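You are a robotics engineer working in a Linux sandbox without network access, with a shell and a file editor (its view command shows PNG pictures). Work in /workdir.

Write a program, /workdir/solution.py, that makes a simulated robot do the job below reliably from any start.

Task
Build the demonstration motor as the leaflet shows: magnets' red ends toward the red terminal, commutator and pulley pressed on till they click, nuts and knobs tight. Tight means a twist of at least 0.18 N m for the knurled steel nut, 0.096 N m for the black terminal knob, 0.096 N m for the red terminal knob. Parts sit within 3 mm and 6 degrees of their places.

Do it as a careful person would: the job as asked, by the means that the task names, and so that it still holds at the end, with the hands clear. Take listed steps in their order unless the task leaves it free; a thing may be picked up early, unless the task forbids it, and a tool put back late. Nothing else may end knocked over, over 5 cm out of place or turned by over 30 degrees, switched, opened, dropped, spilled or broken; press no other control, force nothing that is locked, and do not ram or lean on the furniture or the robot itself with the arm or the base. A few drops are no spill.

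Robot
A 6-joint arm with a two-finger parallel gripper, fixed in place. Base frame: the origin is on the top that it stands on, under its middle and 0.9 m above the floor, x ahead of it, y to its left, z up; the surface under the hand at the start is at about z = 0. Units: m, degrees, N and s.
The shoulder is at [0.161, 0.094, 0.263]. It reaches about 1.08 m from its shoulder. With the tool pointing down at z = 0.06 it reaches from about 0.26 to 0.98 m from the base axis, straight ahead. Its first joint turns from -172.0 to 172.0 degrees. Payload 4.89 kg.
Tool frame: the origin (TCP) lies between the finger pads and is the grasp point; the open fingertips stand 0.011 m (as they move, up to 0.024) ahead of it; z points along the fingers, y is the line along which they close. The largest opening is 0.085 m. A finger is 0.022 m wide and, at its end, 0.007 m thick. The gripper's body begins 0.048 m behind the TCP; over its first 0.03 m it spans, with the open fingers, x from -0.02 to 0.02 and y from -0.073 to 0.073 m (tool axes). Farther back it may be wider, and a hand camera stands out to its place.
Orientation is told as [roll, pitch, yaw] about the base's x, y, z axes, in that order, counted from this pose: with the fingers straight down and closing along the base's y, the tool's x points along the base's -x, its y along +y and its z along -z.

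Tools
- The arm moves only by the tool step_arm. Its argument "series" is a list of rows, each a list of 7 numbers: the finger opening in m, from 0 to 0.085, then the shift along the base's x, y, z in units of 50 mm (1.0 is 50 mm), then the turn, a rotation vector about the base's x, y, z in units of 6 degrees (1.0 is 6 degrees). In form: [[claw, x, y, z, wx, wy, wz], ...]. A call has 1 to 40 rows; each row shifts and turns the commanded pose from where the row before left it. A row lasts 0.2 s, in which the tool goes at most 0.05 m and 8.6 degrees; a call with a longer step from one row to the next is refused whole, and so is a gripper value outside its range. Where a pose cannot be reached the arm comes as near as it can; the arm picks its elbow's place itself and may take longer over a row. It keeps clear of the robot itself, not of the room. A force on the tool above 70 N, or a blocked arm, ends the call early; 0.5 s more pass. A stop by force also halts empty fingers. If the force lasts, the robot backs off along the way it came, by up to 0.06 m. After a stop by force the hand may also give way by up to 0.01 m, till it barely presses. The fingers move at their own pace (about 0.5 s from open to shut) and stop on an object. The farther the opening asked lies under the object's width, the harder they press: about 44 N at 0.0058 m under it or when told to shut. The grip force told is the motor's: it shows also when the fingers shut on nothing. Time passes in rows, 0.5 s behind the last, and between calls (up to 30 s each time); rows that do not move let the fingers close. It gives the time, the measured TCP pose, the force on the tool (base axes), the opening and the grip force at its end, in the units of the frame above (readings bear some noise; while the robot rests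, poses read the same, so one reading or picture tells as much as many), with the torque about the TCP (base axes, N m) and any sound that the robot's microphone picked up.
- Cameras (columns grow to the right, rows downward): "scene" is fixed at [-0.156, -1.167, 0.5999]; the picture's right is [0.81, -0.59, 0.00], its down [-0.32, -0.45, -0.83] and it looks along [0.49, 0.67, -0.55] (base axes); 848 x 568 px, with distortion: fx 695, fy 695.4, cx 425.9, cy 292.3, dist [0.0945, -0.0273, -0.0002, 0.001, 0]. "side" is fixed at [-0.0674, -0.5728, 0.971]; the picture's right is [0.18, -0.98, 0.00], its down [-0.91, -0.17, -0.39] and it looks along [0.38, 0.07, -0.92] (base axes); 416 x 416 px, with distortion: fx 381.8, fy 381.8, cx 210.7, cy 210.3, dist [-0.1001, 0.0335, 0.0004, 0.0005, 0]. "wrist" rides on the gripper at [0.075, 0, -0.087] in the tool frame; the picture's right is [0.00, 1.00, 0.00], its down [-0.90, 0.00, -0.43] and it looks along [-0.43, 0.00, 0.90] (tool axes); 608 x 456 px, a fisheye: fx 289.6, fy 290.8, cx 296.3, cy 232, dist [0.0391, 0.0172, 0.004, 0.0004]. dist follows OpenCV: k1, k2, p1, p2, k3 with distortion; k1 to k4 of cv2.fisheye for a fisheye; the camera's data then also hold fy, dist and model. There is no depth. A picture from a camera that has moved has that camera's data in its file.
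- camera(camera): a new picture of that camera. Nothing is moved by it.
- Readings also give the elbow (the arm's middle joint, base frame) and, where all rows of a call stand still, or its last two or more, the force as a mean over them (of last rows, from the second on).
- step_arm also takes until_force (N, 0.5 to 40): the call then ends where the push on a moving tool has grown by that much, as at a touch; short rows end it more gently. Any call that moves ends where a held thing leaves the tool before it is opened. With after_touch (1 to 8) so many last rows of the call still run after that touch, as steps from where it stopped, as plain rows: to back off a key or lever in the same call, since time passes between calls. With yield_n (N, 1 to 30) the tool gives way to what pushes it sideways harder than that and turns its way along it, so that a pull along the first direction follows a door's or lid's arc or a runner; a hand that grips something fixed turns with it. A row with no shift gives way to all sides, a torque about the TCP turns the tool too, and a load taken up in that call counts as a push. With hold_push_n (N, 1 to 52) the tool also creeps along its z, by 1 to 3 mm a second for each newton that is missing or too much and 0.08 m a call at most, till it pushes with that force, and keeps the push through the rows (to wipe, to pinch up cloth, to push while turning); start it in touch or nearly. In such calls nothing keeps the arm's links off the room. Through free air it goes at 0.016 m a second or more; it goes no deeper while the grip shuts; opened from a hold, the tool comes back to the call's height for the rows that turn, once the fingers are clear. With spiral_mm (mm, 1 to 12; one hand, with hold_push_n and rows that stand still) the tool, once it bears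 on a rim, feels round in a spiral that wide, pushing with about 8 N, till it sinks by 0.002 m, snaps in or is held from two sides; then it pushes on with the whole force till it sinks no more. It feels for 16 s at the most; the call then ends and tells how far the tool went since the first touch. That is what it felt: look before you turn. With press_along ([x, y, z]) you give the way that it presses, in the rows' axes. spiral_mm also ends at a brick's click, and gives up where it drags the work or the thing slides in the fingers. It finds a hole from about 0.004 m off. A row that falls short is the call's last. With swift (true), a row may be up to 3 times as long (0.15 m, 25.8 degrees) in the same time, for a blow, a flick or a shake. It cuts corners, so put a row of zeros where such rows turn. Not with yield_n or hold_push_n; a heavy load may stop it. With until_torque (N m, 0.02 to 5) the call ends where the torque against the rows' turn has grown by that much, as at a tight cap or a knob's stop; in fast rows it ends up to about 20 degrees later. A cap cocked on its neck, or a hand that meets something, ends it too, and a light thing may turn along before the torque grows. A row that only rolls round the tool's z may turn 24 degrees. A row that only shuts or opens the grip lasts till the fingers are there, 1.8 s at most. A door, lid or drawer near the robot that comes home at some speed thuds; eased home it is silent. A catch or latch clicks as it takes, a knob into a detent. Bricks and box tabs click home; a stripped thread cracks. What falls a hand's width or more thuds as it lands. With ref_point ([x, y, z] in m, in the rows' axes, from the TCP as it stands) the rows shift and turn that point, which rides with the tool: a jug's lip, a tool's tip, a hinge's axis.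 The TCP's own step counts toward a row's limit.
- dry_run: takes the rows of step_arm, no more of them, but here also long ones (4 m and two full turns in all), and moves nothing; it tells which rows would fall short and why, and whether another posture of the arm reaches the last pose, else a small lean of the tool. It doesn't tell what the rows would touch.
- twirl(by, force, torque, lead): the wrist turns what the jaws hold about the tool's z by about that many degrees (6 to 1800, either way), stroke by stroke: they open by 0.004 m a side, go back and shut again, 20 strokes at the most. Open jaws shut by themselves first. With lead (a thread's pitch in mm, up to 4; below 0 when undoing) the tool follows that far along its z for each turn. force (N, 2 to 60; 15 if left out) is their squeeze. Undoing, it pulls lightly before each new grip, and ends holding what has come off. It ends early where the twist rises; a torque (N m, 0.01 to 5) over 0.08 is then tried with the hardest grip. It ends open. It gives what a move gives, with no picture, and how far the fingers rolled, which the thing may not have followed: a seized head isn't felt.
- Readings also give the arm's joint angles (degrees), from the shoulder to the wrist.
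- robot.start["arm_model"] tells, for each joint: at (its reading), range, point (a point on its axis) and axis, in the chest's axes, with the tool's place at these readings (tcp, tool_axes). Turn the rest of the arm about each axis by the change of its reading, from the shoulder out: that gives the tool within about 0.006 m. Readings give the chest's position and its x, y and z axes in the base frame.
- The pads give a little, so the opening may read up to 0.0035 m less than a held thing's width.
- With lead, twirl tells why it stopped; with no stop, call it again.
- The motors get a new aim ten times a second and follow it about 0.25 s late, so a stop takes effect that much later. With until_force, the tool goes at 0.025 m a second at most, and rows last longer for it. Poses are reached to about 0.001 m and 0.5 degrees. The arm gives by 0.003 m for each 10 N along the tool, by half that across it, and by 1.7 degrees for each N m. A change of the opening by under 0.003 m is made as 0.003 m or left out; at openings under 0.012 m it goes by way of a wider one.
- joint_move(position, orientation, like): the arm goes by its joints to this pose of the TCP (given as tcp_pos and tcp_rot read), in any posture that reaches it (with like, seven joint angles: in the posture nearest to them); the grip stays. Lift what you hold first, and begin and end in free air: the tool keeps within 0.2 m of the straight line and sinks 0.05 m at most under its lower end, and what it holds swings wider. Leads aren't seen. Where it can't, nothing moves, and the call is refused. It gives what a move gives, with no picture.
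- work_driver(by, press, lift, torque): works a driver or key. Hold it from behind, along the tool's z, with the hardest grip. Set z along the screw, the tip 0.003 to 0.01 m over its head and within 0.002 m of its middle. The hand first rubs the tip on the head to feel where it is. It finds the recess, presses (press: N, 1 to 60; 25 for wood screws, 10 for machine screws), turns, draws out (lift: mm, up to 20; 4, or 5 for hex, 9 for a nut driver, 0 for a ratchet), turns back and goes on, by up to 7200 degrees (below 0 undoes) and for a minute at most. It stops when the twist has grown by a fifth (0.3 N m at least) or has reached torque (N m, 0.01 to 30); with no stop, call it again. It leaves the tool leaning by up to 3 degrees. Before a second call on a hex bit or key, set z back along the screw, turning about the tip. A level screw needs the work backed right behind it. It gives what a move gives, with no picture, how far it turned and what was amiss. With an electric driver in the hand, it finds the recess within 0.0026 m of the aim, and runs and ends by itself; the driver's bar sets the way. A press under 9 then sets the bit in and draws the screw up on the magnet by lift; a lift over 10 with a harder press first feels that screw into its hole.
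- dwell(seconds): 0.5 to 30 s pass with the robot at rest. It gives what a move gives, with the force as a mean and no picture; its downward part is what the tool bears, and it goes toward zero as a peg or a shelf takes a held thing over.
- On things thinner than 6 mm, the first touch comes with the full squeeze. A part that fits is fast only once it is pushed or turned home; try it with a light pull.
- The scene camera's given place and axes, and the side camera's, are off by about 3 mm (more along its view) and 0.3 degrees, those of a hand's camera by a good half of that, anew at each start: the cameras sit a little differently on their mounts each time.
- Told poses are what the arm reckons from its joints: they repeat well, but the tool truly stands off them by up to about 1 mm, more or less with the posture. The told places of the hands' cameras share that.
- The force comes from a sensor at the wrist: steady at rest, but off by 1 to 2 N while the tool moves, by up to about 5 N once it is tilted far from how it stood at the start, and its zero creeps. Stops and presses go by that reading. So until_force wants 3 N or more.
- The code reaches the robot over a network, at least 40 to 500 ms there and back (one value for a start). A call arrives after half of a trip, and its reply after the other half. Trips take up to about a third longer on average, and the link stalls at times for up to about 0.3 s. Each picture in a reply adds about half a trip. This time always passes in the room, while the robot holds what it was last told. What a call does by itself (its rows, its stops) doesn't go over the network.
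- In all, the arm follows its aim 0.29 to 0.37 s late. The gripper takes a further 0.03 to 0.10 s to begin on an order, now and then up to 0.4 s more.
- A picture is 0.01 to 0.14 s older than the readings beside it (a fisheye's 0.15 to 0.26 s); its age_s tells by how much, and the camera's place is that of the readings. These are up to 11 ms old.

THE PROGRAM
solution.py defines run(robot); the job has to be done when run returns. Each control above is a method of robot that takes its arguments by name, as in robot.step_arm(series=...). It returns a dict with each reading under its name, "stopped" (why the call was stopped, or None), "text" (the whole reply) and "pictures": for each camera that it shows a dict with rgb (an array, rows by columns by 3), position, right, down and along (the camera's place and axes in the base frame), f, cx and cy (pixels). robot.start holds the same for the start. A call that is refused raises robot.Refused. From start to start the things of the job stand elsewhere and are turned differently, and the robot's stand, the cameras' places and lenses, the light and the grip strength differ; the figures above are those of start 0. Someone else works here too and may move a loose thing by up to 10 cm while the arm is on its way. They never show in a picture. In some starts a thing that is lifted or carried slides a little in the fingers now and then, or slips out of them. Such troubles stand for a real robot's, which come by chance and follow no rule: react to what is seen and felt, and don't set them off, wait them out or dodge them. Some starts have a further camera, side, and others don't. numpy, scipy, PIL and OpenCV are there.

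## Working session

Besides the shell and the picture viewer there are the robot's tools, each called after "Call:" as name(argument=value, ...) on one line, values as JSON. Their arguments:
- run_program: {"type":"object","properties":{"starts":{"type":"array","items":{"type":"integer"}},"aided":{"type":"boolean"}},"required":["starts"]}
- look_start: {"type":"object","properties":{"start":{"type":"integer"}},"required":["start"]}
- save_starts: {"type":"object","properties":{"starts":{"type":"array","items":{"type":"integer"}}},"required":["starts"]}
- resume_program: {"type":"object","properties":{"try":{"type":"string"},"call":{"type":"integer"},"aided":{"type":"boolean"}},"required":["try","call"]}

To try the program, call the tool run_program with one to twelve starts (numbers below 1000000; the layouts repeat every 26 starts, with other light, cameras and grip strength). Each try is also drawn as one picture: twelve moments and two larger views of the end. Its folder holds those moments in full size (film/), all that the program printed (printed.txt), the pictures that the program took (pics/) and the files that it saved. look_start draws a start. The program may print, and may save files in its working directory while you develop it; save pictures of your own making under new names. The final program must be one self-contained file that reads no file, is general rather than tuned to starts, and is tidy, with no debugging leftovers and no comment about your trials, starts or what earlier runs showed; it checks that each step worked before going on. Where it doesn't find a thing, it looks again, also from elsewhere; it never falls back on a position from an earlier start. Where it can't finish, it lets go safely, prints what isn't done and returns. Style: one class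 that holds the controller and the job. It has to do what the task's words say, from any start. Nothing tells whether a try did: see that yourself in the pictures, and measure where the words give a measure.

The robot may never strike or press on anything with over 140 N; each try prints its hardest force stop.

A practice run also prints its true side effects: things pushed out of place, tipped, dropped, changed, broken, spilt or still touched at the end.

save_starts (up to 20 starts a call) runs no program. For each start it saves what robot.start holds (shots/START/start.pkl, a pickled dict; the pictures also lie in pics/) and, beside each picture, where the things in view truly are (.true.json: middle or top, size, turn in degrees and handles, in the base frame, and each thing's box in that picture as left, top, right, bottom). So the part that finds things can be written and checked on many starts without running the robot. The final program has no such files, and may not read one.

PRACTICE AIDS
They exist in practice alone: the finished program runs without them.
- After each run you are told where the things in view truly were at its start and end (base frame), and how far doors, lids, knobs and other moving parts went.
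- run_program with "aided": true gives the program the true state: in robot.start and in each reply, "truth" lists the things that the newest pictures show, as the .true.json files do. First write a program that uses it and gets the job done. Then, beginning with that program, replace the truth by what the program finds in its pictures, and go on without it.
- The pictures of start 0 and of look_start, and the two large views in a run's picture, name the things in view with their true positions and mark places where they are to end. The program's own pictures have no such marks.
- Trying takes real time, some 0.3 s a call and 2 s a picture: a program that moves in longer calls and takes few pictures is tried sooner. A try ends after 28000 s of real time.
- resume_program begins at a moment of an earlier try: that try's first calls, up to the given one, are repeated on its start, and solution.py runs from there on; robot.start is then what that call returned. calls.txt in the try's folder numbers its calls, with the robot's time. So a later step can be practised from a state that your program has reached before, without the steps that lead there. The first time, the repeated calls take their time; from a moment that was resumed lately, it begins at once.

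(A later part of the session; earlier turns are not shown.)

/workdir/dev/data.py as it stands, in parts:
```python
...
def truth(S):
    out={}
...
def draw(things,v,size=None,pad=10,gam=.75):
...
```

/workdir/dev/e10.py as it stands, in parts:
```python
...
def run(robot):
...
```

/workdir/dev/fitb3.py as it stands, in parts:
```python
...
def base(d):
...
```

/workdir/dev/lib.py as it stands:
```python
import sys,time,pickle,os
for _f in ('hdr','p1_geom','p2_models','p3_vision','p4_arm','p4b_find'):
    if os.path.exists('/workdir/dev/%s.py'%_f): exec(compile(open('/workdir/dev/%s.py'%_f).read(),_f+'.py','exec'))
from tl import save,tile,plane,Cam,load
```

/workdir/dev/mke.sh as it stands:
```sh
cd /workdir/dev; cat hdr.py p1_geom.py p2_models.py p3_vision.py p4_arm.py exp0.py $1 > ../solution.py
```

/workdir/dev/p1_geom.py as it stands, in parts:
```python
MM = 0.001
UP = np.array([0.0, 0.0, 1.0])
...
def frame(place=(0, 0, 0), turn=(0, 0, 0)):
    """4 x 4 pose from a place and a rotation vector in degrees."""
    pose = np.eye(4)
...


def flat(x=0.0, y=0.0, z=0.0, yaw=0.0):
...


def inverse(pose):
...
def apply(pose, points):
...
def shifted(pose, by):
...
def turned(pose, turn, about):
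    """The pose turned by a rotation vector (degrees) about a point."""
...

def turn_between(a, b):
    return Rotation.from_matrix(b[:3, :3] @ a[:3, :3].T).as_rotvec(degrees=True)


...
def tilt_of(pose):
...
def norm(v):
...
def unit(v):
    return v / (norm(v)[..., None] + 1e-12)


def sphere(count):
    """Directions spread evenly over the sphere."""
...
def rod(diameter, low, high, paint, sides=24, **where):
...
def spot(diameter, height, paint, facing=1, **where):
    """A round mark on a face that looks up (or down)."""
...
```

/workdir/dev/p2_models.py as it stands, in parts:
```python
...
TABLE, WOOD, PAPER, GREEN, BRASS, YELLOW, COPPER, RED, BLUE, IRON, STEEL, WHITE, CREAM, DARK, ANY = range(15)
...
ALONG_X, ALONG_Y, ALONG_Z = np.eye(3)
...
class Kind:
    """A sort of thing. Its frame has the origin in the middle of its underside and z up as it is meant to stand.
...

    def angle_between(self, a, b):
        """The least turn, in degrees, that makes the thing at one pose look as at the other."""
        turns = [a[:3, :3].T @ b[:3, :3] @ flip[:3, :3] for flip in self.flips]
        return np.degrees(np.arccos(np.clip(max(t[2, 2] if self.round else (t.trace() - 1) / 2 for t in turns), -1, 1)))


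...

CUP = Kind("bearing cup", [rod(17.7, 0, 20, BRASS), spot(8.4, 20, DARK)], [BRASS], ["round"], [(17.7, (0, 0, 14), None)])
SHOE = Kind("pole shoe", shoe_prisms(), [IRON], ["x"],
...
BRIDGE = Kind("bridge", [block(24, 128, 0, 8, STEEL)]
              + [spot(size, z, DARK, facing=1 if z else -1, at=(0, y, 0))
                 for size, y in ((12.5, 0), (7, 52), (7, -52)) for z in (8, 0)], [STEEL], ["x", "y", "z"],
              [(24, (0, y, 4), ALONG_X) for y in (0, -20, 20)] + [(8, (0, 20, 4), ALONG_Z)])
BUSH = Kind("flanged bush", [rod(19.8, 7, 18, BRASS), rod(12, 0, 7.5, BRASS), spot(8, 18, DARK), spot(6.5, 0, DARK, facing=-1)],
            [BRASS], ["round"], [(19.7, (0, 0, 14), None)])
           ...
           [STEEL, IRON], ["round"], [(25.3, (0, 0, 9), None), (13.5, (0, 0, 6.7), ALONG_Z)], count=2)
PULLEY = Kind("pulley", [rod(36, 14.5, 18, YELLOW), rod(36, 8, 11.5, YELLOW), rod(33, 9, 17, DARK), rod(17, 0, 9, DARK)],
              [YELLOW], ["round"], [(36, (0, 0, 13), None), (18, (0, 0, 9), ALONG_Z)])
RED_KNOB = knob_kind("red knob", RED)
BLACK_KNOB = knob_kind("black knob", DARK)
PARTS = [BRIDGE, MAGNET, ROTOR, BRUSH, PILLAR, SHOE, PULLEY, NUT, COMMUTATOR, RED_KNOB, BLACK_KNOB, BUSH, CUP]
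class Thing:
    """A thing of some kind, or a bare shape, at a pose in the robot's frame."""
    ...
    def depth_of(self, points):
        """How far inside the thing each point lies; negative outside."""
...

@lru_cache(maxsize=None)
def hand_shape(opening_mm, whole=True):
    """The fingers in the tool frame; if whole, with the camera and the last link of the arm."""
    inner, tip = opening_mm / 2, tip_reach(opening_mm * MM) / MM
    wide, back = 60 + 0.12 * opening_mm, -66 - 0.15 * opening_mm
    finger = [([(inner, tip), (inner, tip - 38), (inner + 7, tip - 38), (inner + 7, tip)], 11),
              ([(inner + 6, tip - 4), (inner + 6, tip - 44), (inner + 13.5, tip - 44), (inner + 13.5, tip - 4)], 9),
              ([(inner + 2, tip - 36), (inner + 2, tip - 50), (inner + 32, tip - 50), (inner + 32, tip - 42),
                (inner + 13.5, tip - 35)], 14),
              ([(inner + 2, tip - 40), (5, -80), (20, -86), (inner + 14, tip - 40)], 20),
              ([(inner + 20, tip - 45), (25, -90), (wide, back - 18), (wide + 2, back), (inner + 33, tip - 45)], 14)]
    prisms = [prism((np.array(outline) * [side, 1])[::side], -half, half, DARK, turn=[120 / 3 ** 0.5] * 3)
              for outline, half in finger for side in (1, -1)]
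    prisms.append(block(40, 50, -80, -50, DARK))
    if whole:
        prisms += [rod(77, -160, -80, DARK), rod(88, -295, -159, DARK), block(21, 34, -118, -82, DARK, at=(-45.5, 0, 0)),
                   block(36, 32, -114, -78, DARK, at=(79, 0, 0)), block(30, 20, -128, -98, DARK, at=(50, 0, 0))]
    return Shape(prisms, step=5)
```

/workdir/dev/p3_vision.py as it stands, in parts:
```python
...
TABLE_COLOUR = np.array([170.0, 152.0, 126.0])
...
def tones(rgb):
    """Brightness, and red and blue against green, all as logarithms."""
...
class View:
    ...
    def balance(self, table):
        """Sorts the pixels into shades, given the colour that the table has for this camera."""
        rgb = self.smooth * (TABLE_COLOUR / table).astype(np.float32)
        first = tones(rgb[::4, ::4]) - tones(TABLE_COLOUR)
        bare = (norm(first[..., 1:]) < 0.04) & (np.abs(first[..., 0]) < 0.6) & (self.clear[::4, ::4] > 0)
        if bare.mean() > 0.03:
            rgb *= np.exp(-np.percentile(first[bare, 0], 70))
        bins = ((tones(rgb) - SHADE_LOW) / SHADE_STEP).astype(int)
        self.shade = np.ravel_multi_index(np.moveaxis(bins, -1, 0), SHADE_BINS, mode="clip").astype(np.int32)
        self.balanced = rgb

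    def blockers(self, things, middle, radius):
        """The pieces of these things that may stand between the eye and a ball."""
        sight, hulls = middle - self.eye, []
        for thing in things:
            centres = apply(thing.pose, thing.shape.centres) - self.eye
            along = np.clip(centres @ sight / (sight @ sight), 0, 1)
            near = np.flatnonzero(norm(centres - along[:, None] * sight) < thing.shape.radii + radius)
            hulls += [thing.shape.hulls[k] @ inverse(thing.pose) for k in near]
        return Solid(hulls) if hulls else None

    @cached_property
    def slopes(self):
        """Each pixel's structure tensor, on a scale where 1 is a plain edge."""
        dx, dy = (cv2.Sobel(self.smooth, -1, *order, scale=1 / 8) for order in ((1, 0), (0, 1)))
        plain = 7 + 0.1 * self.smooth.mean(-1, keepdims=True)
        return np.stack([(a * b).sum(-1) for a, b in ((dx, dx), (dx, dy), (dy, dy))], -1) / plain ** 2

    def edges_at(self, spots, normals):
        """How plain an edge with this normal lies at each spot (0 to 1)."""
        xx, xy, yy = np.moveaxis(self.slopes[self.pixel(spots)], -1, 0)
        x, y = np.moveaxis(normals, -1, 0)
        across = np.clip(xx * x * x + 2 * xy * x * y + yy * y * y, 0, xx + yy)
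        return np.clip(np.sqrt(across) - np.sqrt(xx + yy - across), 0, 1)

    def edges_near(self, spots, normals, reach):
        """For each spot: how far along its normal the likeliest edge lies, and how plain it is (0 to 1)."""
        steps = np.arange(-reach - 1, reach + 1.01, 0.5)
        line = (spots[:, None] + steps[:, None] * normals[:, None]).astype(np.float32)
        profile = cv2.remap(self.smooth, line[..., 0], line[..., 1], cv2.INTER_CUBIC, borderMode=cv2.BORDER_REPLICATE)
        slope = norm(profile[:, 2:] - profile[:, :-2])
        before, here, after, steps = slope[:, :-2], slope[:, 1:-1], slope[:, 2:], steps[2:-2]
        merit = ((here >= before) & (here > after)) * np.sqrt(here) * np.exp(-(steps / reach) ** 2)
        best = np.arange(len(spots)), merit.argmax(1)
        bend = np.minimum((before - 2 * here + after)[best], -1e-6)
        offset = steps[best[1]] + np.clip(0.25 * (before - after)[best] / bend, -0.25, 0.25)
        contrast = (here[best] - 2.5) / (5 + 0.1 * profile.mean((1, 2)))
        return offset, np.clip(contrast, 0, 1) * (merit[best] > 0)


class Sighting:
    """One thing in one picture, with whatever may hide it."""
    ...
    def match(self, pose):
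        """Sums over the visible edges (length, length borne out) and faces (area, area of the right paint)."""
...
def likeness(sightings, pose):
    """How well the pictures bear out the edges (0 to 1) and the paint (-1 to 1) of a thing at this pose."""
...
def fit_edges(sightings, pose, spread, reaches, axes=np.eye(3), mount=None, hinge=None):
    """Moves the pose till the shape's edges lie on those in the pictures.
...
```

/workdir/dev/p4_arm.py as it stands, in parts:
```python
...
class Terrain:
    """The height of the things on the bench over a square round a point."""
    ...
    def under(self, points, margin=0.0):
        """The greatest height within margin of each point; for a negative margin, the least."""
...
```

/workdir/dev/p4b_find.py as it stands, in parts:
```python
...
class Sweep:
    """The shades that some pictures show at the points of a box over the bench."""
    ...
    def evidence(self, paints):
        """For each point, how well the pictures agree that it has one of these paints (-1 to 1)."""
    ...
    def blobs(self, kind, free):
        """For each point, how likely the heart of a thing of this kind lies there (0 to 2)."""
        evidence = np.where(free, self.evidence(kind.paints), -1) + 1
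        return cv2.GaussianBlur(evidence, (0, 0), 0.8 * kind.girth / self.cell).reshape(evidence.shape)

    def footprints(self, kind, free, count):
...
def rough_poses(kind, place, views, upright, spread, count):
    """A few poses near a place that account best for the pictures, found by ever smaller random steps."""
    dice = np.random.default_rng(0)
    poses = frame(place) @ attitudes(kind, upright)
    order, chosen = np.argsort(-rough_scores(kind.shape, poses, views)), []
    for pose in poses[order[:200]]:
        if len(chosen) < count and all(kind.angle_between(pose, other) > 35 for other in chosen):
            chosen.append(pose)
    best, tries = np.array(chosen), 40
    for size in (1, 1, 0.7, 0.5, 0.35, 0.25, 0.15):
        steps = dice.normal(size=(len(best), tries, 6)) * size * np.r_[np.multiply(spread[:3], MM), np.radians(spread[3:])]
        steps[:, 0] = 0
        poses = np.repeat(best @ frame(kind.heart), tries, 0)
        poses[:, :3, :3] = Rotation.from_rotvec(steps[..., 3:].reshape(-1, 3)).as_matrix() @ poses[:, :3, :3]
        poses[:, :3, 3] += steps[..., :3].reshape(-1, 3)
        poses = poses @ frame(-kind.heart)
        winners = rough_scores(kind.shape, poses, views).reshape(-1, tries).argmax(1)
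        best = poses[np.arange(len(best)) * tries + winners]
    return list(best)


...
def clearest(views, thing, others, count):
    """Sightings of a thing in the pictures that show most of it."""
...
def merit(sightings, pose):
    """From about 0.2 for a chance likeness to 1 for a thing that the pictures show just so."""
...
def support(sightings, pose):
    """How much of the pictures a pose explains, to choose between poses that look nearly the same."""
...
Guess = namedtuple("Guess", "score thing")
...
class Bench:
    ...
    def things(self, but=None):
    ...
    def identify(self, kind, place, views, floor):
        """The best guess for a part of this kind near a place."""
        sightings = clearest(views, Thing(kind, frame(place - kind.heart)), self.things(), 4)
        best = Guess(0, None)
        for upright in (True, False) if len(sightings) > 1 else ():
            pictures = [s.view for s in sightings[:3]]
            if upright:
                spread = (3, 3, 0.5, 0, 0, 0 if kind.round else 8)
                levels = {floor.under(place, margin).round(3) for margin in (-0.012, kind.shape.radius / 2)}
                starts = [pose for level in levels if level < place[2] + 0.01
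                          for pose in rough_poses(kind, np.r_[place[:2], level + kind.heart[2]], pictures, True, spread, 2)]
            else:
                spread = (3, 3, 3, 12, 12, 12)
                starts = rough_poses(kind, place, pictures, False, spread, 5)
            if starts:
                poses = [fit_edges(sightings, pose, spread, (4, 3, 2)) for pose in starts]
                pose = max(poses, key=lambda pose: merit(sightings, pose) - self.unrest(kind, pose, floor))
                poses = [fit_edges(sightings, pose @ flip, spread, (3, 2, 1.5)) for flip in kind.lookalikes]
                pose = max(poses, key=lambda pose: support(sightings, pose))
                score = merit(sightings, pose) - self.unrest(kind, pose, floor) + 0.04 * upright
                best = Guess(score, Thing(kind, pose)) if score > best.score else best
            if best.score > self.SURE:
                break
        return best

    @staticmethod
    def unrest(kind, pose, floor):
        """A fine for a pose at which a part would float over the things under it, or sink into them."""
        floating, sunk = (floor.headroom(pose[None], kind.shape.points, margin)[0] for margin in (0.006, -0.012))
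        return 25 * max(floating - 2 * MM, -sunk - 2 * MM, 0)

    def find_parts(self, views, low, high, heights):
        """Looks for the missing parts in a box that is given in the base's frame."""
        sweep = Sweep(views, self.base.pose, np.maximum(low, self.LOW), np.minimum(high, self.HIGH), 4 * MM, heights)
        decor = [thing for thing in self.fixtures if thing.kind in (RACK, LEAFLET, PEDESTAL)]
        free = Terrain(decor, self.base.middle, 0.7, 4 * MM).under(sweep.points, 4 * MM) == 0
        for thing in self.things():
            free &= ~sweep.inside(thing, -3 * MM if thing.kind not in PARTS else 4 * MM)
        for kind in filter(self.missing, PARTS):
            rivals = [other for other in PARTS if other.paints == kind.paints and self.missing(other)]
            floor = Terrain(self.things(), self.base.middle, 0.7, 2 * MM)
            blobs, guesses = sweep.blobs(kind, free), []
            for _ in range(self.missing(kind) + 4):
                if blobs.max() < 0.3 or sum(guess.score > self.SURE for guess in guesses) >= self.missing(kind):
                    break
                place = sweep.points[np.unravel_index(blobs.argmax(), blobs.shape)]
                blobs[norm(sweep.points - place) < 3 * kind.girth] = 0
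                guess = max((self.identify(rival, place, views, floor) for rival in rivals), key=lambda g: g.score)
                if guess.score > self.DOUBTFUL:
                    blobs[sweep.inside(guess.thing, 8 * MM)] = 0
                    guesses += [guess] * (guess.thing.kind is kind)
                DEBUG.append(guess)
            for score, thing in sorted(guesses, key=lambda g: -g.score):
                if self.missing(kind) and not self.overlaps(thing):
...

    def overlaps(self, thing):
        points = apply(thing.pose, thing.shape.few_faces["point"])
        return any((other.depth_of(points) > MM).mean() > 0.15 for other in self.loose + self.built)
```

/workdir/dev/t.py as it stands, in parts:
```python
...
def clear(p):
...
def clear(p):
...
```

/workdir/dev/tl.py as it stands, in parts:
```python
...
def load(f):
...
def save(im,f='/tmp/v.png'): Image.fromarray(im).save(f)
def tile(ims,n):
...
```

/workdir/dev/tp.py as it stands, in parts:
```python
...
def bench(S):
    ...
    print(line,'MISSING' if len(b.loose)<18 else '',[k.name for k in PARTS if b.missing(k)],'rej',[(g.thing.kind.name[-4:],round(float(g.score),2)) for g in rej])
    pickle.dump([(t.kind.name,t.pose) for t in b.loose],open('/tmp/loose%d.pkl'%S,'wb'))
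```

```bash
cd /workdir/dev; cat > tp3.py <<'EOF'
from tp import *
PK={k.name:k for k in PARTS}; ims=[]
for S in STARTS:
    b,V=bench(S); b.loose=[Thing(PK[n],p) for n,p in pickle.load(open('/tmp/loose%d.pkl'%S,'rb'))]
    for m in truth(S):
        c=[t for t in b.loose if t.kind is m.kind and norm(t.middle-m.middle)<.03]
        if m.kind in (BRIDGE,) or (m.kind is CUP and S>33) or (c and norm(c[0].middle-m.middle)<.003 and m.kind is not CUP): continue
        sg=clearest(V,m,b.things(c[0] if c else None),4); q=apply(inverse(b.base.pose),m.middle)*1000; print(S,m.kind.name,q.round(),m.tilt,len(sg))
        for s in sg[:2]:
            im=draw([c[0] if c else m],s.view,140); cv2.putText(im,'%d %s %s'%(S,m.kind.name[-4:],'fit' if c else 'true'),(2,12),0,.42,(0,255,255),1); ims.append(im)
save(tile(ims,8))
EOF
python tp3.py
```

```text
28 bearing cup [  30. -156.   10.] 0 4
28 pole shoe [-250.  276.   23.] 0 4
31 bearing cup [ 12. 112.  10.] 0 4
31 pillar [243. 151.  48.] 0 4
33 bearing cup [ 16. 117.  10.] 0 4
33 knurled nut [348.  41.   7.] 0 4
35 pole shoe [-276.  280.   23.] 0 3
41 flanged bush [273. 288.   9.] 0 2
41 knurled nut [ 211. -149.   12.] 56 4
45 black knob [-278.  294.    9.] 0 4
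46 pole shoe [-258.   11.   32.] 0 4
46 pillar [266. 158.  48.] 0 4
48 pole shoe [-305.   93.    8.] 90 4
48 pillar [260. 139.  48.] 0 4
49 pole shoe [-306.   80.    8.] 90 4
49 knurled nut [111. 160.   7.] 0 4
50 commutator [-193. -278.    8.] 0 4
```

View /tmp/v.png

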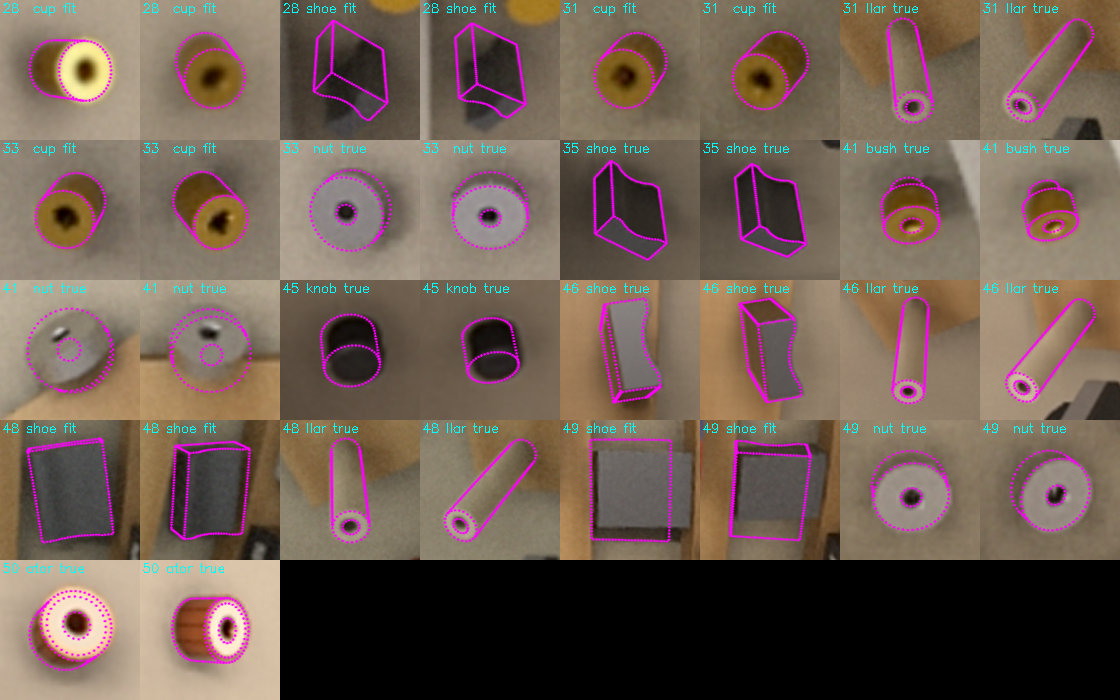

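```bash
cd /workdir/dev; python - <<'EOF'
s=open('p3_vision.py').read()
a=s.index("        first = tones(rgb[::4"); b=s.index("        bins = (")
s=s[:a]+'''        first = tones(rgb[::4, ::4]) - tones(TABLE_COLOUR)
        bare = (norm(first[..., 1:]) < 0.05) & (self.clear[::4, ::4] > 0)
        if bare.mean() > 0.03:
            usual = np.percentile(first[bare, 0], 70)
            weight = bare * np.exp(3 * np.minimum(first[..., 0] - usual, 0))
            total, weight = (cv2.GaussianBlur(layer, (0, 0), 9) for layer in (weight * (first[..., 0] - usual), weight))
            light = cv2.resize(usual + total / (weight + 0.01), self.size, interpolation=cv2.INTER_LINEAR)
            rgb = rgb * np.exp(-light[..., None])
'''+s[b:]
open('p3_vision.py','w').write(s)
s=open('p4b_find.py').read()
s=s.replace('''        evidence = np.where(free, self.evidence(kind.paints), -1) + 1
        return cv2.GaussianBlur(evidence, (0, 0), 0.8 * kind.girth / self.cell).reshape(evidence.shape)
''','''        evidence = self.evidence(kind.paints) + 1
        centre, round_it = (cv2.GaussianBlur(layer, (0, 0), k * kind.girth / self.cell).reshape(evidence.shape)
                            for k, layer in ((0.8, evidence * free), (3, evidence)))
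        return centre - 0.8 * round_it
''')
s=s.replace("if blobs.max() < 0.3 or","if blobs.max() < 0.15 or")
s=s.replace('''        points = apply(thing.pose, thing.shape.few_faces["point"])
        return any((other.depth_of(points) > MM).mean() > 0.15 for other in self.loose + self.built)''','''        points = apply(thing.pose, thing.shape.few_faces["point"])
        return any((other.depth_of(points) > -MM).mean() > 0.25 for other in self.loose + self.built)''')
s=s.replace('''    best, tries = np.array(chosen), 40
    for size in (1, 1, 0.7, 0.5, 0.35, 0.25, 0.15):
        steps = dice.normal(size=(len(best), tries, 6)) * size * np.r_[np.multiply(spread[:3], MM), np.radians(spread[3:])]
''','''    best, tries = np.array(chosen), 40
    spread = np.r_[np.multiply(spread[:3], max(MM, kind.shape.radius / 20)), np.radians(spread[3:])]
    for size in (1, 1, 0.7, 0.5, 0.35, 0.25, 0.15):
        steps = dice.normal(size=(len(best), tries, 6)) * size * spread
''')
s=s.replace("spread = (3, 3, 0.5, 0, 0,","spread = (3, 3, 0.2, 0, 0,")
s=s.replace("False, spread, 5)","False, spread, 5 if kind.round else 10)")
open('p4b_find.py','w').write(s)
EOF
cat > tp4.py <<'EOF'
from tp import *
ims=[]
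for S in (35,39,45,49):
    b,V=bench(S); sw=Sweep(V,b.base.pose,b.LOW,b.HIGH,.004,[.008,.017,.026,.035]); free=Terrain(b.fixtures[3:],b.base.middle,.7,.004).under(sw.points,.004)==0
    bl=sw.blobs(PULLEY,free); p=sw.points[np.unravel_index(bl.argmax(),bl.shape)]; g=b.identify(PULLEY,p,V,Terrain(b.things(),b.base.middle,.7,.002)); print(S,bl.max(),apply(inverse(b.base.pose),p)*1000,g.score,g.thing and tilt_of(g.thing.pose))
    t=g.thing or Thing(PULLEY,frame(p))
    for s in clearest(V,t,b.things(),4): ims.append(draw([t],s.view,220))
save(tile(ims,4))
for S in (28,31,33):
    b,V=bench(S); m=[t for t in truth(S) if t.kind is CUP][0]; sg=clearest(V,m,b.things(),4)
    for f in CUP.lookalikes:
        p=fit_edges(sg,m.pose@f,(3,3,.2,0,0,0),(3,2,1.5)); print(S,sum(s.match(p) for s in sg),support(sg,p))
EOF
python tp4.py
```

```text
35 0.8282112 [-292. -100.   26.] 0.6708258761794743 51.35242975836489
39 0.91000843 [-284.  180.   17.] 0.48637707597893487 44.61991520684544
45 0.8485056 [-244.  192.   26.] 0.4832368262822916 47.50064268030497
49 0.8116796 [-292.  -48.   26.] 0.48755598396592165 50.098702656870806
28 [ 501.48  366.07 1460.6   518.47] 294.24358668772186
28 [ 396.27  304.9  1454.49  840.7 ] 334.3442594017638
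31 [ 494.37  405.7  1493.91  695.61] 371.795282794554
31 [ 390.69  341.16 1487.86 1006.96] 405.8106670334265
33 [ 492.43  418.57 1506.7   701.05] 386.43499322422565
33 [ 390.65  351.87 1500.86  982.96] 411.7363767545006
```

View /tmp/v.png

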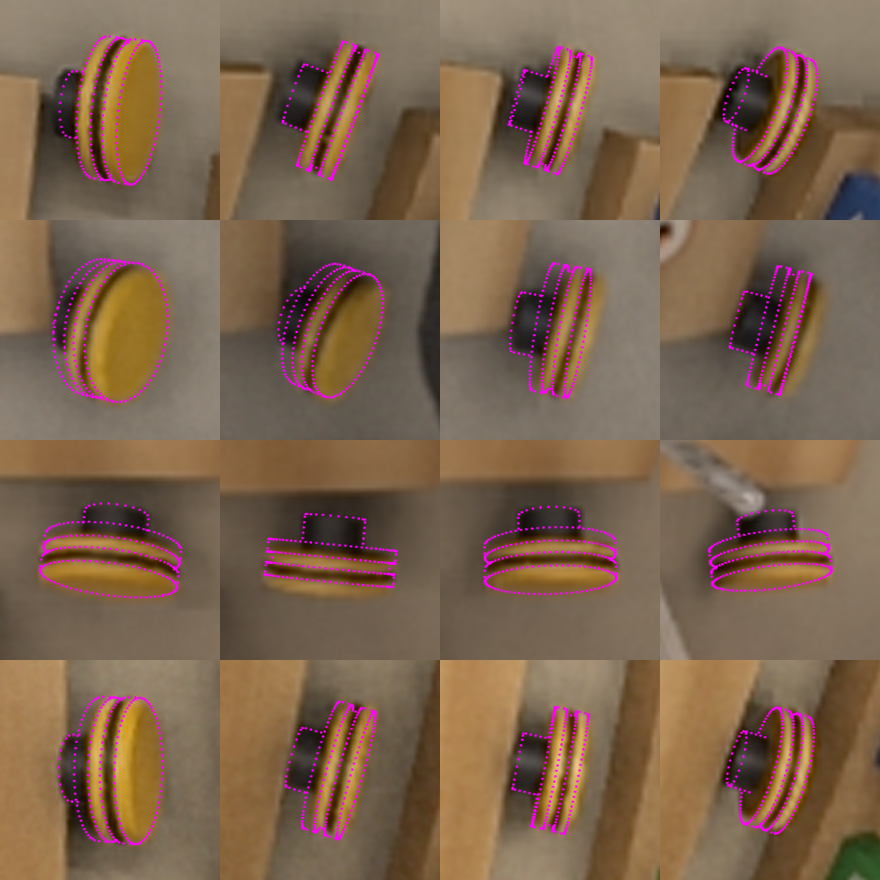

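```bash
cd /workdir/dev; python - <<'EOF'
s=open('p2_models.py').read()
s=s.replace('spot(8.4, 20, DARK)]','spot(8, 20, BRASS)]').replace('spot(8, 18, DARK), spot(6.5, 0, DARK, facing=-1)','spot(7.6, 18, BRASS), spot(6.5, 0, BRASS, facing=-1)')
s=s.replace('''    def angle_between(self, a, b):''','''    @cached_property
    def rests(self):
        """The poses in which it can lie on a level top, each with its middle over the origin; upright first."""
        shape = self.shape
        volumes = [cv2.contourArea((p.outline / MM).astype(np.float32)) * (p.high - p.low) for p in shape.prisms]
        weight, faces = np.average(shape.centres, 0, volumes), ConvexHull(shape.points).equations
        feet = weight - (faces[:, :3] @ weight + faces[:, 3])[:, None] * faces[:, :3]
        stable = faces[(feet @ faces[:, :3].T + faces[:, 3]).max(1) < 0.005 * MM]
        ups = [UP]
        for up in -stable[np.argsort(stable[:, 2]), :3]:
            up = np.array([norm(up[:2]), 0, up[2]]) if self.round else up
            alike = [flip[:3, :3] @ up for flip in self.flips]
            if all(abs(a[2] - b[2]) > 0.1 if self.round else a @ b < 0.97 for a in alike for b in ups):
                ups.append(up)
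        poses = [inverse(tipped(up)) @ frame(-shape.middle) for up in ups]
        return [shifted(pose, -UP * apply(pose, shape.points)[:, 2].min()) for pose in poses]

    def tilt(self, pose):
        return min(tilt_of(pose @ flip) for flip in self.flips)

    def angle_between(self, a, b):''')
open('p2_models.py','w').write(s)
s=open('p1_geom.py').read()
s=s.replace('''def turn_between(a, b):''','''def tipped(axis):
    """The least turn that brings z onto this axis."""
    return frame(turn=unit(np.cross(UP, axis) + [1e-9, 0, 0]) * np.degrees(np.arccos(np.clip(axis[2], -1, 1))))


def turn_between(a, b):''')
s=s.replace("return v / (norm(v)[..., None] + 1e-12)","return v / (norm(v)[..., None] + 1e-15)")
open('p1_geom.py','w').write(s)
s=open('p4b_find.py').read()
a=s.index('@lru_cache(maxsize=None)\ndef attitudes'); b=s.index('    order, chosen')
s=s[:a]+'''@lru_cache(maxsize=None)
def attitudes(kind):
    """Orientations of every sort, each with the kind's heart at the origin."""
    spins = [flat(yaw=yaw) for yaw in ([0] if kind.round else range(0, 360, 24))]
    return np.array([tipped(axis) @ spin for axis in sphere(100) for spin in spins]) @ frame(-kind.heart)


def resting(kind, rests, place, levels):
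    """Poses of a part in these rests and on these levels, turned every way, with its heart over a place."""
    poses = [flat(*place[:2], level, yaw) @ shifted(rest, -apply(rest, kind.heart) * [1, 1, 0])
             for rest in rests for level in levels if level < place[2] + 0.01
             for yaw in range(0, 360, 360 if kind.round and abs(rest[2, 2]) > 0.99 else 10)]
    return np.reshape(poses, (-1, 4, 4))


def rough_poses(kind, poses, views, spread, count):
    """From the best of these poses, a few that account better for the pictures, found by ever smaller random steps."""
    dice = np.random.default_rng(0)
'''+s[b:]
s=s.replace("if len(chosen) < count and all(kind.angle_between(pose, other) > 35 for other in chosen):","if len(chosen) < count and all(kind.angle_between(pose, other) > 30 or abs(pose - other)[2, 3] > 0.02 for other in chosen):")
a=s.index("        best = Guess(0, None)"); b=s.index("    @staticmethod\n    def unrest")
s=s[:a]+'''        levels = {floor.under(place, margin).round(3) for margin in (-0.012, 0, kind.shape.radius / 2)}
        stages = [(resting(kind, kind.rests[:1], place, [level]), (3, 3, 0.2, 0, 0, 8), 2, 0.05) for level in levels]
        stages += [(resting(kind, kind.rests[1:], place, levels), (3, 3, 0.2, 0, 0, 8), 5, 0.02),
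                   (frame(place) @ attitudes(kind), (3, 3, 3, 12, 12, 12), 5 if kind.round else 10, 0)]
        best = Guess(0, None)
        for poses, spread, count, favour in stages:
            if len(poses) and len(sightings) > 1 and (best.score < self.SURE or count == 2):
                poses = rough_poses(kind, poses, [s.view for s in sightings[:3]], spread, count)
                poses = [fit_edges(sightings, pose, spread, (4, 3, 2)) for pose in poses]
                pose = max(poses, key=lambda pose: merit(sightings, pose) - self.unrest(kind, pose, floor))
                poses = [fit_edges(sightings, pose @ flip, spread, (3, 2, 1.5)) for flip in kind.lookalikes]
                pose = max(poses, key=lambda pose: support(sightings, pose))
                score = merit(sightings, pose) - self.unrest(kind, pose, floor) + favour
                best = Guess(score, Thing(kind, pose)) if score > best.score else best
        return best

'''+s[b:]
open('p4b_find.py','w').write(s)
EOF
python - <<'EOF'
import os; os.chdir('/workdir/dev')
from lib import *
for k in PARTS: print(k.name,[(round(tilt_of(r)),round(apply(r,k.shape.middle)[2]*1000,1)) for r in k.rests])
EOF
export OMP_NUM_THREADS=1; (python tp.py 28 31 33 35 39 41 > /tmp/a.txt 2>&1 &  python tp.py 45 46 48 49 50 > /tmp/b.txt 2>&1; wait); cat /tmp/a.txt /tmp/b.txt
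```

```text
bridge [(0, np.float64(4.1)), (90, np.float64(12.0)), (90, np.float64(64.0))]
bar magnet [(0, np.float64(8.0)), (90, np.float64(10.9)), (90, np.float64(27.5)), (90, np.float64(27.5))]
rotor [(0, np.float64(59.0)), (55, np.float64(36.5)), (90, np.float64(20.2)), (180, np.float64(59.0))]
brush holder [(0, np.float64(34.5)), (56, np.float64(10.0)), (90, np.float64(27.0)), (90, np.float64(8.0)), (90, np.float64(8.0)), (166, np.float64(31.3)), (166, np.float64(31.3)), (180, np.float64(34.5))]
pillar [(0, np.float64(39.1)), (90, np.float64(8.1))]
pole shoe [(0, np.float64(23.0)), (90, np.float64(8.0)), (90, np.float64(18.0)), (90, np.float64(8.0))]
pulley [(0, np.float64(9.0)), (40, np.float64(12.4)), (90, np.float64(18.0)), (180, np.float64(9.0))]
knurled nut [(0, np.float64(6.8)), (90, np.float64(13.0)), (180, np.float64(6.9))]
commutator [(0, np.float64(8.2)), (90, np.float64(11.0)), (180, np.float64(8.2))]
red knob [(0, np.float64(8.6)), (90, np.float64(10.0)), (180, np.float64(8.6))]
black knob [(0, np.float64(8.6)), (90, np.float64(10.0)), (180, np.float64(8.6))]
flanged bush [(0, np.float64(9.1)), (61, np.float64(9.6)), (90, np.float64(9.9)), (180, np.float64(9.1))]
bearing cup [(0, np.float64(10.1)), (90, np.float64(8.9)), (180, np.float64(10.1))]
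28 71s n39 idge 0.67, gnet 0.86, gnet 0.84, otor 0.73, lder 0.69, lder 0.66, llar 0.63, llar 0.61, shoe 0.78, lley 0.71 t0,  nut 0.60,  nut 0.57, ator 0.62, knob 0.83 t0, knob 0.74, bush 0.80,  cup 0.72,  MISSING ['pole shoe'] rej [('knob', 0.47), (' nut', 0.56), (' nut', 0.42), (' nut', 0.51)]
31 43s n28 idge 0.61 BAD(idge d8 t0/0 a0), gnet 0.89, gnet 0.89, otor 0.70, lder 0.73, lder 0.71, llar 0.64, llar 0.64, shoe 0.85, shoe 0.76, lley 0.73 t0,  nut 0.80,  nut 0.76, ator 0.74, knob 0.79 t0, knob 0.78, bush 0.79,  cup 0.80,   [] rej []
33 37s n31 idge 0.67, gnet 0.93, gnet 0.92, otor 0.80, lder 0.80, lder 0.77, llar 0.74, llar 0.73, shoe 0.82, shoe 0.57 BAD(shoe d11 t0/61 a96), lley 0.72 t0,  nut 0.79,  nut 0.69, ator 0.73, knob 0.90 t0, knob 0.81, bush 0.86,  cup 0.82,   [] rej [('idge', 0.47)]
35 22s n27 idge 0.69, gnet 0.91, gnet 0.89, otor 0.77, lder 0.84, lder 0.81, llar 0.75, llar 0.75, shoe 0.91, shoe 0.80, lley 0.67 t51,  nut 0.80,  nut 0.77, ator 0.68, knob 0.91 t0, knob 0.85, bush 0.86,  cup 0.86,   [] rej []
39 39s n34 idge 0.68, gnet 0.92, gnet 0.89, otor 0.75, lder 0.75, lder 0.74, llar 0.73, llar 0.72, shoe 0.87, shoe 0.82, lley 0.57 t46,  nut 0.78,  nut 0.76, ator 0.61, knob 0.86 t0, knob 0.74, bush 0.84,  cup 0.86,   [] rej []
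41 37s n30 idge 0.68, gnet 0.90, gnet 0.88, otor 0.84, lder 0.82, lder 0.79, llar 0.71, llar 0.70, shoe 0.84, shoe 0.82, lley 0.71 t0,  nut 0.63,  nut 0.53 BAD(idge d50 t90/0 a90), ator 0.70, knob 0.88 t0, knob 0.84, bush 0.73,  cup 0.77,   [] rej [(' nut', 0.41), (' nut', 0.5), (' nut', 0.49)]
45 29s n31 idge 0.71, gnet 0.92, gnet 0.89, otor 0.77, lder 0.81, lder 0.78, llar 0.75, llar 0.73, shoe 0.79, shoe 0.76, lley 0.54 t59,  nut 0.70,  nut 0.64, ator 0.68, knob 0.88 t0, knob 0.80, bush 0.83,  cup 0.86,   [] rej [(' nut', 0.52), (' nut', 0.49), (' nut', 0.48)]
46 42s n33 idge 0.64 BAD(idge d7 t0/0 a0), gnet 0.89, gnet 0.88, otor 0.71, lder 0.76, lder 0.74, llar 0.71, llar 0.68, shoe 0.87, shoe 0.70, lley 0.80 t0,  nut 0.75,  nut 0.73, ator 0.64, knob 0.87 t0, knob 0.78, bush 0.79,  cup 0.76,   [] rej []
48 47s n35 idge 0.68 BAD(idge d2 t7/0 a7), gnet 0.86, gnet 0.80, otor 0.68, lder 0.70, lder 0.68, llar 0.65, llar 0.64, shoe 0.78, shoe 0.78, lley 0.72 t0,  nut 0.66,  nut 0.62, ator 0.67, knob 0.76 t0, knob 0.76, bush 0.71,  cup 0.73,   [] rej [(' nut', 0.54), ('ator', 0.47)]
49 39s n31 idge 0.63, gnet 0.91, gnet 0.87, otor 0.80, lder 0.79, lder 0.76, llar 0.78, llar 0.72, shoe 0.81, shoe 0.78, lley 0.49 t50,  nut 0.75,  nut 0.71, ator 0.77, knob 0.87 t0, knob 0.81, bush 0.74,  cup 0.85,   [] rej []
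50 52s n33 idge 0.66, gnet 0.93, gnet 0.87, otor 0.74, lder 0.80, lder 0.65, llar 0.72, llar 0.71, shoe 0.87, shoe 0.80, lley 0.78 t0,  nut 0.81,  nut 0.66, ator 0.69, knob 0.87 t0, knob 0.80, bush 0.85,  cup 0.82,   [] rej [(' nut', 0.47)]
```

```bash
cd /workdir/dev; cat > pul.py <<'EOF'
from tp import *
from scipy.optimize import minimize
def mk(p):
    hd,hh,ft,g,D=p; return Kind('pulley',[rod(D,hh+ft+g,hh+2*ft+g,YELLOW),rod(D,hh,hh+ft,YELLOW),rod(D-2,hh+1,hh+2*ft+g-1,DARK),rod(hd,0,hh+1,DARK)],[YELLOW],['round'])
D=[]
for S in (35,39,45,49,28,46,50):
    b,V=bench(S); p=[p for n,p in pickle.load(open('/tmp/loose%d.pkl'%S,'rb')) if n=='pulley'][0]; t=Thing(PULLEY,p); sg=clearest(V,t,b.things(),4)
    c=[fit_edges(sg,turned(p@frame((0,0,d)),p[:3,:3]@[a,e,0],t.middle),(3,3,3,12,12,12),(3,2,1.5)) for d in (-.006,-.003,0,.003,.006) for a,e in ((0,0),(8,0),(-8,0),(0,8),(0,-8))]
    p=max(c,key=lambda q:merit(sg,q)); print(S,merit(sg,p),tilt_of(p),apply(p,PULLEY.shape.points)[:,2].min()*1000); D.append([p@frame((0,0,.013)),[s.view for s in sg]])
def ev(x,show=False):
    k=mk(x); tot=0; ims=[]
    for d in D:
        p=d[0]@frame((0,0,-(x[1]+x[2]+x[3]/2)*MM)); sg=[Sighting(Thing(k,p),v) for v in d[1]]; p=fit_edges(sg,p,(2,2,2,5,5,5),(2,1.5)); l=likeness(sg,p); tot+=l[0]+.3*l[1]
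        if show: print(np.round(l,2),round(tilt_of(p)),round(apply(p,k.shape.points)[:,2].min()*1000,1)); ims+=[draw([Thing(k,p)],v,200) for v in d[1][:3]]
    if show: save(tile(ims[:15],6))
    return -tot
x0=np.array([17,8,3.5,3,36.]); r=minimize(ev,x0,method='Nelder-Mead',options=dict(maxfev=90,initial_simplex=np.vstack([x0,x0+np.diag([-1.5,1.5,-.7,-1,-1])]))); print(ev(x0),r.fun,r.x); ev(r.x,True)
EOF
OMP_NUM_THREADS=1 python pul.py
```

```text
35 0.675210103501509 51.33189298720238 -0.6913564078171088
39 0.6605462735754278 50.5147107411087 0.06678041274517724
45 0.6338154836615556 52.09328821379928 -0.22994804050026874
49 0.6543666527626473 55.49642814333656 -2.3161688064961687
28 0.680588399552298 0.9230500388978169 1.8458454765029932
46 0.7654223751349957 3.062150737904179 10.478928655275041
50 0.7497566167248891 1.0616349542773407 1.7565973144506732
-6.430760688587263 -6.921728139526765 [17.53 10.25  3.31  2.93 34.82]
[0.85 0.5 ] 50 0.7
[0.83 0.55] 49 1.2
[0.83 0.45] 51 0.9
[0.87 0.44] 55 -1.0
[0.7  0.73] 2 -0.1
[0.77 0.86] 3 8.7
[0.78 0.8 ] 4 -0.2
```

View /tmp/v.png

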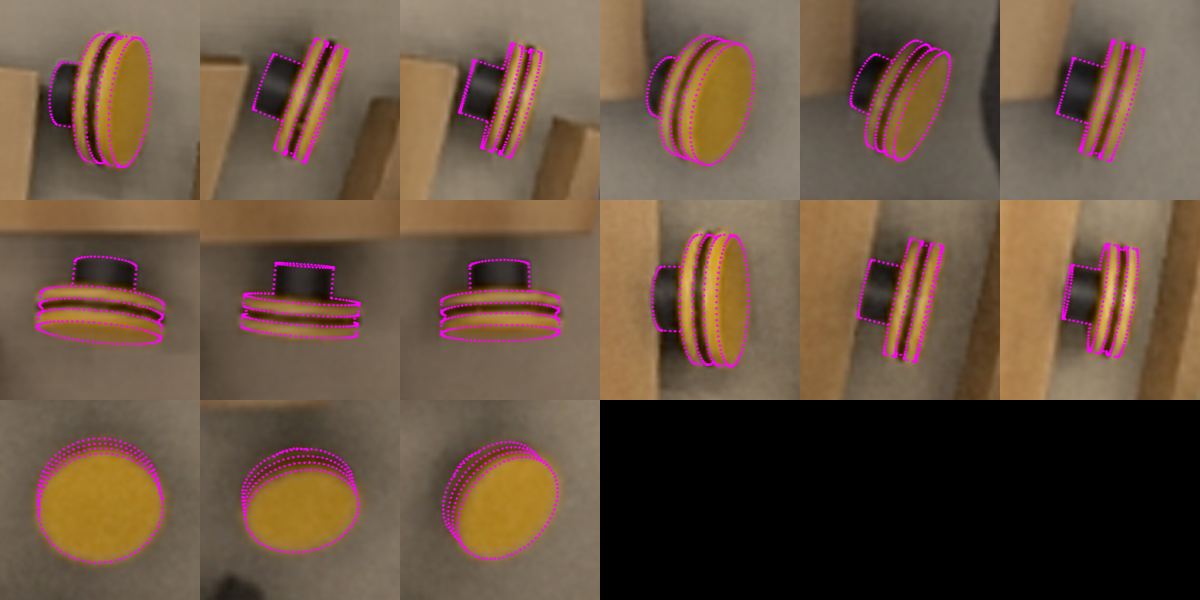

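```bash
cd /workdir/dev; python - <<'EOF'
s=open('p2_models.py').read()
a=s.index('PULLEY = Kind'); b=s.index('RED_KNOB =')
s=s[:a]+'''PULLEY = Kind("pulley", [rod(35.2, 16.6, 20, YELLOW), rod(35.2, 10.2, 13.6, YELLOW), rod(33, 11, 19, DARK), rod(17.5, 0, 11, DARK)],
              [YELLOW], ["round"], [(35.5, (0, 0, 15), None), (20, (0, 0, 10), ALONG_Z)])
'''+s[b:]
open('p2_models.py','w').write(s)
s=open('p4b_find.py').read()
a=s.index("        best = Guess(0, None)"); b=s.index("    @staticmethod\n    def unrest")
s=s[:a]+'''        best = Guess(0, None)
        for poses, spread, count, favour in stages:
            if len(poses) and len(sightings) > 1 and (best.score < self.SURE or count == 2):
                rating = lambda pose: merit(sightings, pose) - self.unrest(kind, pose, floor) + favour
                poses = rough_poses(kind, poses, [s.view for s in sightings[:3]], spread, count)
                pose = max((fit_edges(sightings, pose, spread, (4, 3, 2)) for pose in poses), key=rating)
                if rating(pose) > max(0.3, best.score - 0.15):
                    pose = self.polish(kind, pose, sightings, spread)
                    best = max(best, Guess(rating(pose), Thing(kind, pose)), key=lambda guess: guess.score)
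        return best

    @staticmethod
    def polish(kind, pose, sightings, spread):
        """Tries the poses that are easily taken for this one: turned over, or slid along the part's own axes."""
        slides = np.vstack([np.eye(3), -np.eye(3)]) * max(4 * MM, kind.shape.radius / 8)
        for changes in (kind.lookalikes, [np.eye(4), *map(frame, slides)]):
            poses = [pose @ change for change in changes if spread[2] > 1 or abs((pose @ change - pose)[2, 3]) < MM
                     or change[:3, :3].trace() < 0]
            pose = max((fit_edges(sightings, pose, spread, (3, 2, 1.5)) for pose in poses), key=lambda p: support(sightings, p))
        return pose

'''+s[b:]
open('p4b_find.py','w').write(s)
EOF
export OMP_NUM_THREADS=1; (python tp.py 28 31 33 35 39 41 > /tmp/a.txt 2>&1 &  python tp.py 45 46 48 49 50 > /tmp/b.txt 2>&1; wait); cat /tmp/a.txt /tmp/b.txt; python - <<'EOF'
import os,cProfile,pstats,sys; os.chdir('/workdir/dev'); sys.path.insert(0,'.')
from tp import *
b,V=bench(41); cProfile.run('b.find_parts(V,b.LOW,b.HIGH,[.008,.017,.026,.035,.046])','/tmp/prof'); pstats.Stats('/tmp/prof').sort_stats('tottime').print_stats(14)
EOF
```

```text
28 68s n39 idge 0.67, gnet 0.86, gnet 0.84, otor 0.74, lder 0.69, lder 0.66, llar 0.63, llar 0.61, shoe 0.78, lley 0.74 t0,  nut 0.60,  nut 0.58, ator 0.62, knob 0.83 t0, knob 0.74, bush 0.80,  cup 0.74,  MISSING ['pole shoe'] rej [('knob', 0.48), (' nut', 0.56), (' nut', 0.43), (' nut', 0.51)]
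31 44s n28 idge 0.61 BAD(idge d8 t0/0 a0), gnet 0.89, gnet 0.89, otor 0.70, lder 0.73, lder 0.71, llar 0.64, llar 0.64, shoe 0.84, shoe 0.76, lley 0.82 t0,  nut 0.80,  nut 0.77, ator 0.74, knob 0.80 t0, knob 0.78, bush 0.79,  cup 0.80,   [] rej []
33 43s n31 idge 0.67, gnet 0.93, gnet 0.92, otor 0.81, lder 0.80, lder 0.77, llar 0.74, llar 0.73, shoe 0.82, shoe 0.58 BAD(shoe d11 t0/61 a97), lley 0.77 t0,  nut 0.79,  nut 0.69, ator 0.73, knob 0.90 t0, knob 0.81, bush 0.86,  cup 0.82,   [] rej [('idge', 0.47)]
35 18s n19 idge 0.69, gnet 0.91, gnet 0.89, otor 0.77, lder 0.84, lder 0.82, llar 0.76, llar 0.74, shoe 0.91, shoe 0.80, lley 0.68 t49,  nut 0.80,  nut 0.77, ator 0.68, knob 0.91 t0, knob 0.85, bush 0.86,  cup 0.86,   [] rej []
39 41s n30 idge 0.68, gnet 0.91, gnet 0.89, otor 0.75, lder 0.75, lder 0.74, llar 0.73, llar 0.72, shoe 0.87, shoe 0.82, lley 0.71 t49,  nut 0.78,  nut 0.77, ator 0.61, knob 0.86 t0, knob 0.74, bush 0.84,  cup 0.85,   [] rej []
41 38s n30 idge 0.68 BAD(idge d8 t0/0 a1), gnet 0.90, gnet 0.88, otor 0.84, lder 0.82, lder 0.79, llar 0.71, llar 0.70, shoe 0.84, shoe 0.82, lley 0.75 t0,  nut 0.63,  nut 0.49 BAD(idge d51 t0/0 a0), ator 0.71, knob 0.89 t0, knob 0.84, bush 0.75,  cup 0.77,   [] rej [(' nut', 0.46), (' nut', 0.44), (' nut', 0.45)]
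45 33s n31 idge 0.71, gnet 0.92, gnet 0.89, otor 0.77, lder 0.82, lder 0.78, llar 0.75, llar 0.71, shoe 0.79, shoe 0.76, lley 0.64 t52,  nut 0.70,  nut 0.65, ator 0.68, knob 0.88 t0, knob 0.81, bush 0.84,  cup 0.86,   [] rej [(' nut', 0.52), (' nut', 0.49), (' nut', 0.48)]
46 48s n33 idge 0.64 BAD(idge d7 t0/0 a0), gnet 0.89, gnet 0.88, otor 0.71, lder 0.76, lder 0.74, llar 0.72, llar 0.68, shoe 0.87, shoe 0.70, lley 0.84 t0,  nut 0.76,  nut 0.73, ator 0.64, knob 0.87 t0, knob 0.78, bush 0.80,  cup 0.76,   [] rej []
48 53s n35 idge 0.67 BAD(idge d2 t7/0 a7), gnet 0.86, gnet 0.80, otor 0.68, lder 0.70, lder 0.69, llar 0.65, llar 0.64, shoe 0.78, shoe 0.78, lley 0.78 t0,  nut 0.67,  nut 0.62, ator 0.67, knob 0.77 t0, knob 0.76, bush 0.71,  cup 0.74,   [] rej [(' nut', 0.54), (' nut', 0.49), ('ator', 0.42)]
49 41s n31 idge 0.63, gnet 0.91, gnet 0.88, otor 0.80, lder 0.79, lder 0.76, llar 0.78, llar 0.72, shoe 0.81, shoe 0.79, lley 0.68 t55,  nut 0.76,  nut 0.72, ator 0.76, knob 0.87 t0, knob 0.81, bush 0.74,  cup 0.85,   [] rej []
50 47s n30 idge 0.65, gnet 0.93, gnet 0.88, otor 0.75, lder 0.80, lder 0.70, llar 0.72, llar 0.71, shoe 0.87, shoe 0.80, lley 0.82 t0,  nut 0.81,  nut 0.66, ator 0.69, knob 0.87 t0, knob 0.80, bush 0.85,  cup 0.82,   [] rej [(' nut', 0.47)]
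Sat Dec 26 10:03:24 2026    /tmp/prof

         7391672 function calls (7388970 primitive calls) in 40.504 seconds

   Ordered by: internal time
   List reduced from 244 to 14 due to restriction <14>

   ncalls  tottime  percall  cumtime  percall filename:lineno(function)
   182181    6.849    0.000    6.849    0.000 {method 'reduce' of 'numpy.ufunc' objects}
    39879    6.734    0.000    9.267    0.000 p3_vision.py:84(project)
      720    3.975    0.006   19.346    0.027 p4b_find.py:59(rough_scores)
    27849    3.085    0.000    5.206    0.000 p1_geom.py:128(hides)
    55861    1.884    0.000    1.884    0.000 {method 'reduceat' of 'numpy.ufunc' objects}
    10893    1.379    0.000    3.283    0.000 p3_vision.py:145(edges_near)
     6384    1.259    0.000    2.867    0.000 p4b_find.py:70(<genexpr>)
     2128    1.212    0.001    1.930    0.001 p3_vision.py:138(edges_at)
    10893    0.872    0.000    0.872    0.000 {remap}
      670    0.781    0.001   10.786    0.016 p3_vision.py:229(fit_edges)
    22097    0.573    0.000    2.943    0.000 p1_geom.py:63(unit)
```

```bash
cd /workdir/dev; cat > tp5.py <<'EOF'
from tp import *
PK={k.name:k for k in PARTS}; ims=[]
for S in (31,46):
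    b,V=bench(S); m=[t for t in truth(S) if t.kind is BRIDGE][0]; sg=clearest(V,m,b.things(),4); f=Thing(BRIDGE,[p for n,p in pickle.load(open('/tmp/loose%d.pkl'%S,'rb')) if n=='bridge'][0])
    p=fit_edges(sg,m.pose,(3,3,.2,0,0,8),(3,2,1.5)); print(S,(p-m.pose)[:3,3]*1000,sum(s.match(p) for s in sg),support(sg,p),(f.pose-m.pose)[:3,3]*1000,sum(s.match(f.pose) for s in sg),support(sg,f.pose))
    ims+=[draw([Thing(BRIDGE,p)],s.view,300) for s in sg[:2]]+[draw([f],s.view,300) for s in sg[:2]]
save(tile(ims,4))
EOF
python tp5.py
```

```text
31 [-0.64 -1.53  0.29] [ 2024.43  1458.29 12005.58  8507.56] 2451.251648643929 [ 1.56 -2.16 -7.77] [ 1916.01   889.73 11277.42  6616.25] 1542.382074485828
46 [-0.25  0.71 -0.04] [ 2054.42  1519.69 11241.42  6842.03] 2169.04692440583 [ 2.57 -0.36 -6.32] [ 1941.75  1039.86 10628.27  6591.68] 1678.582057700487
```

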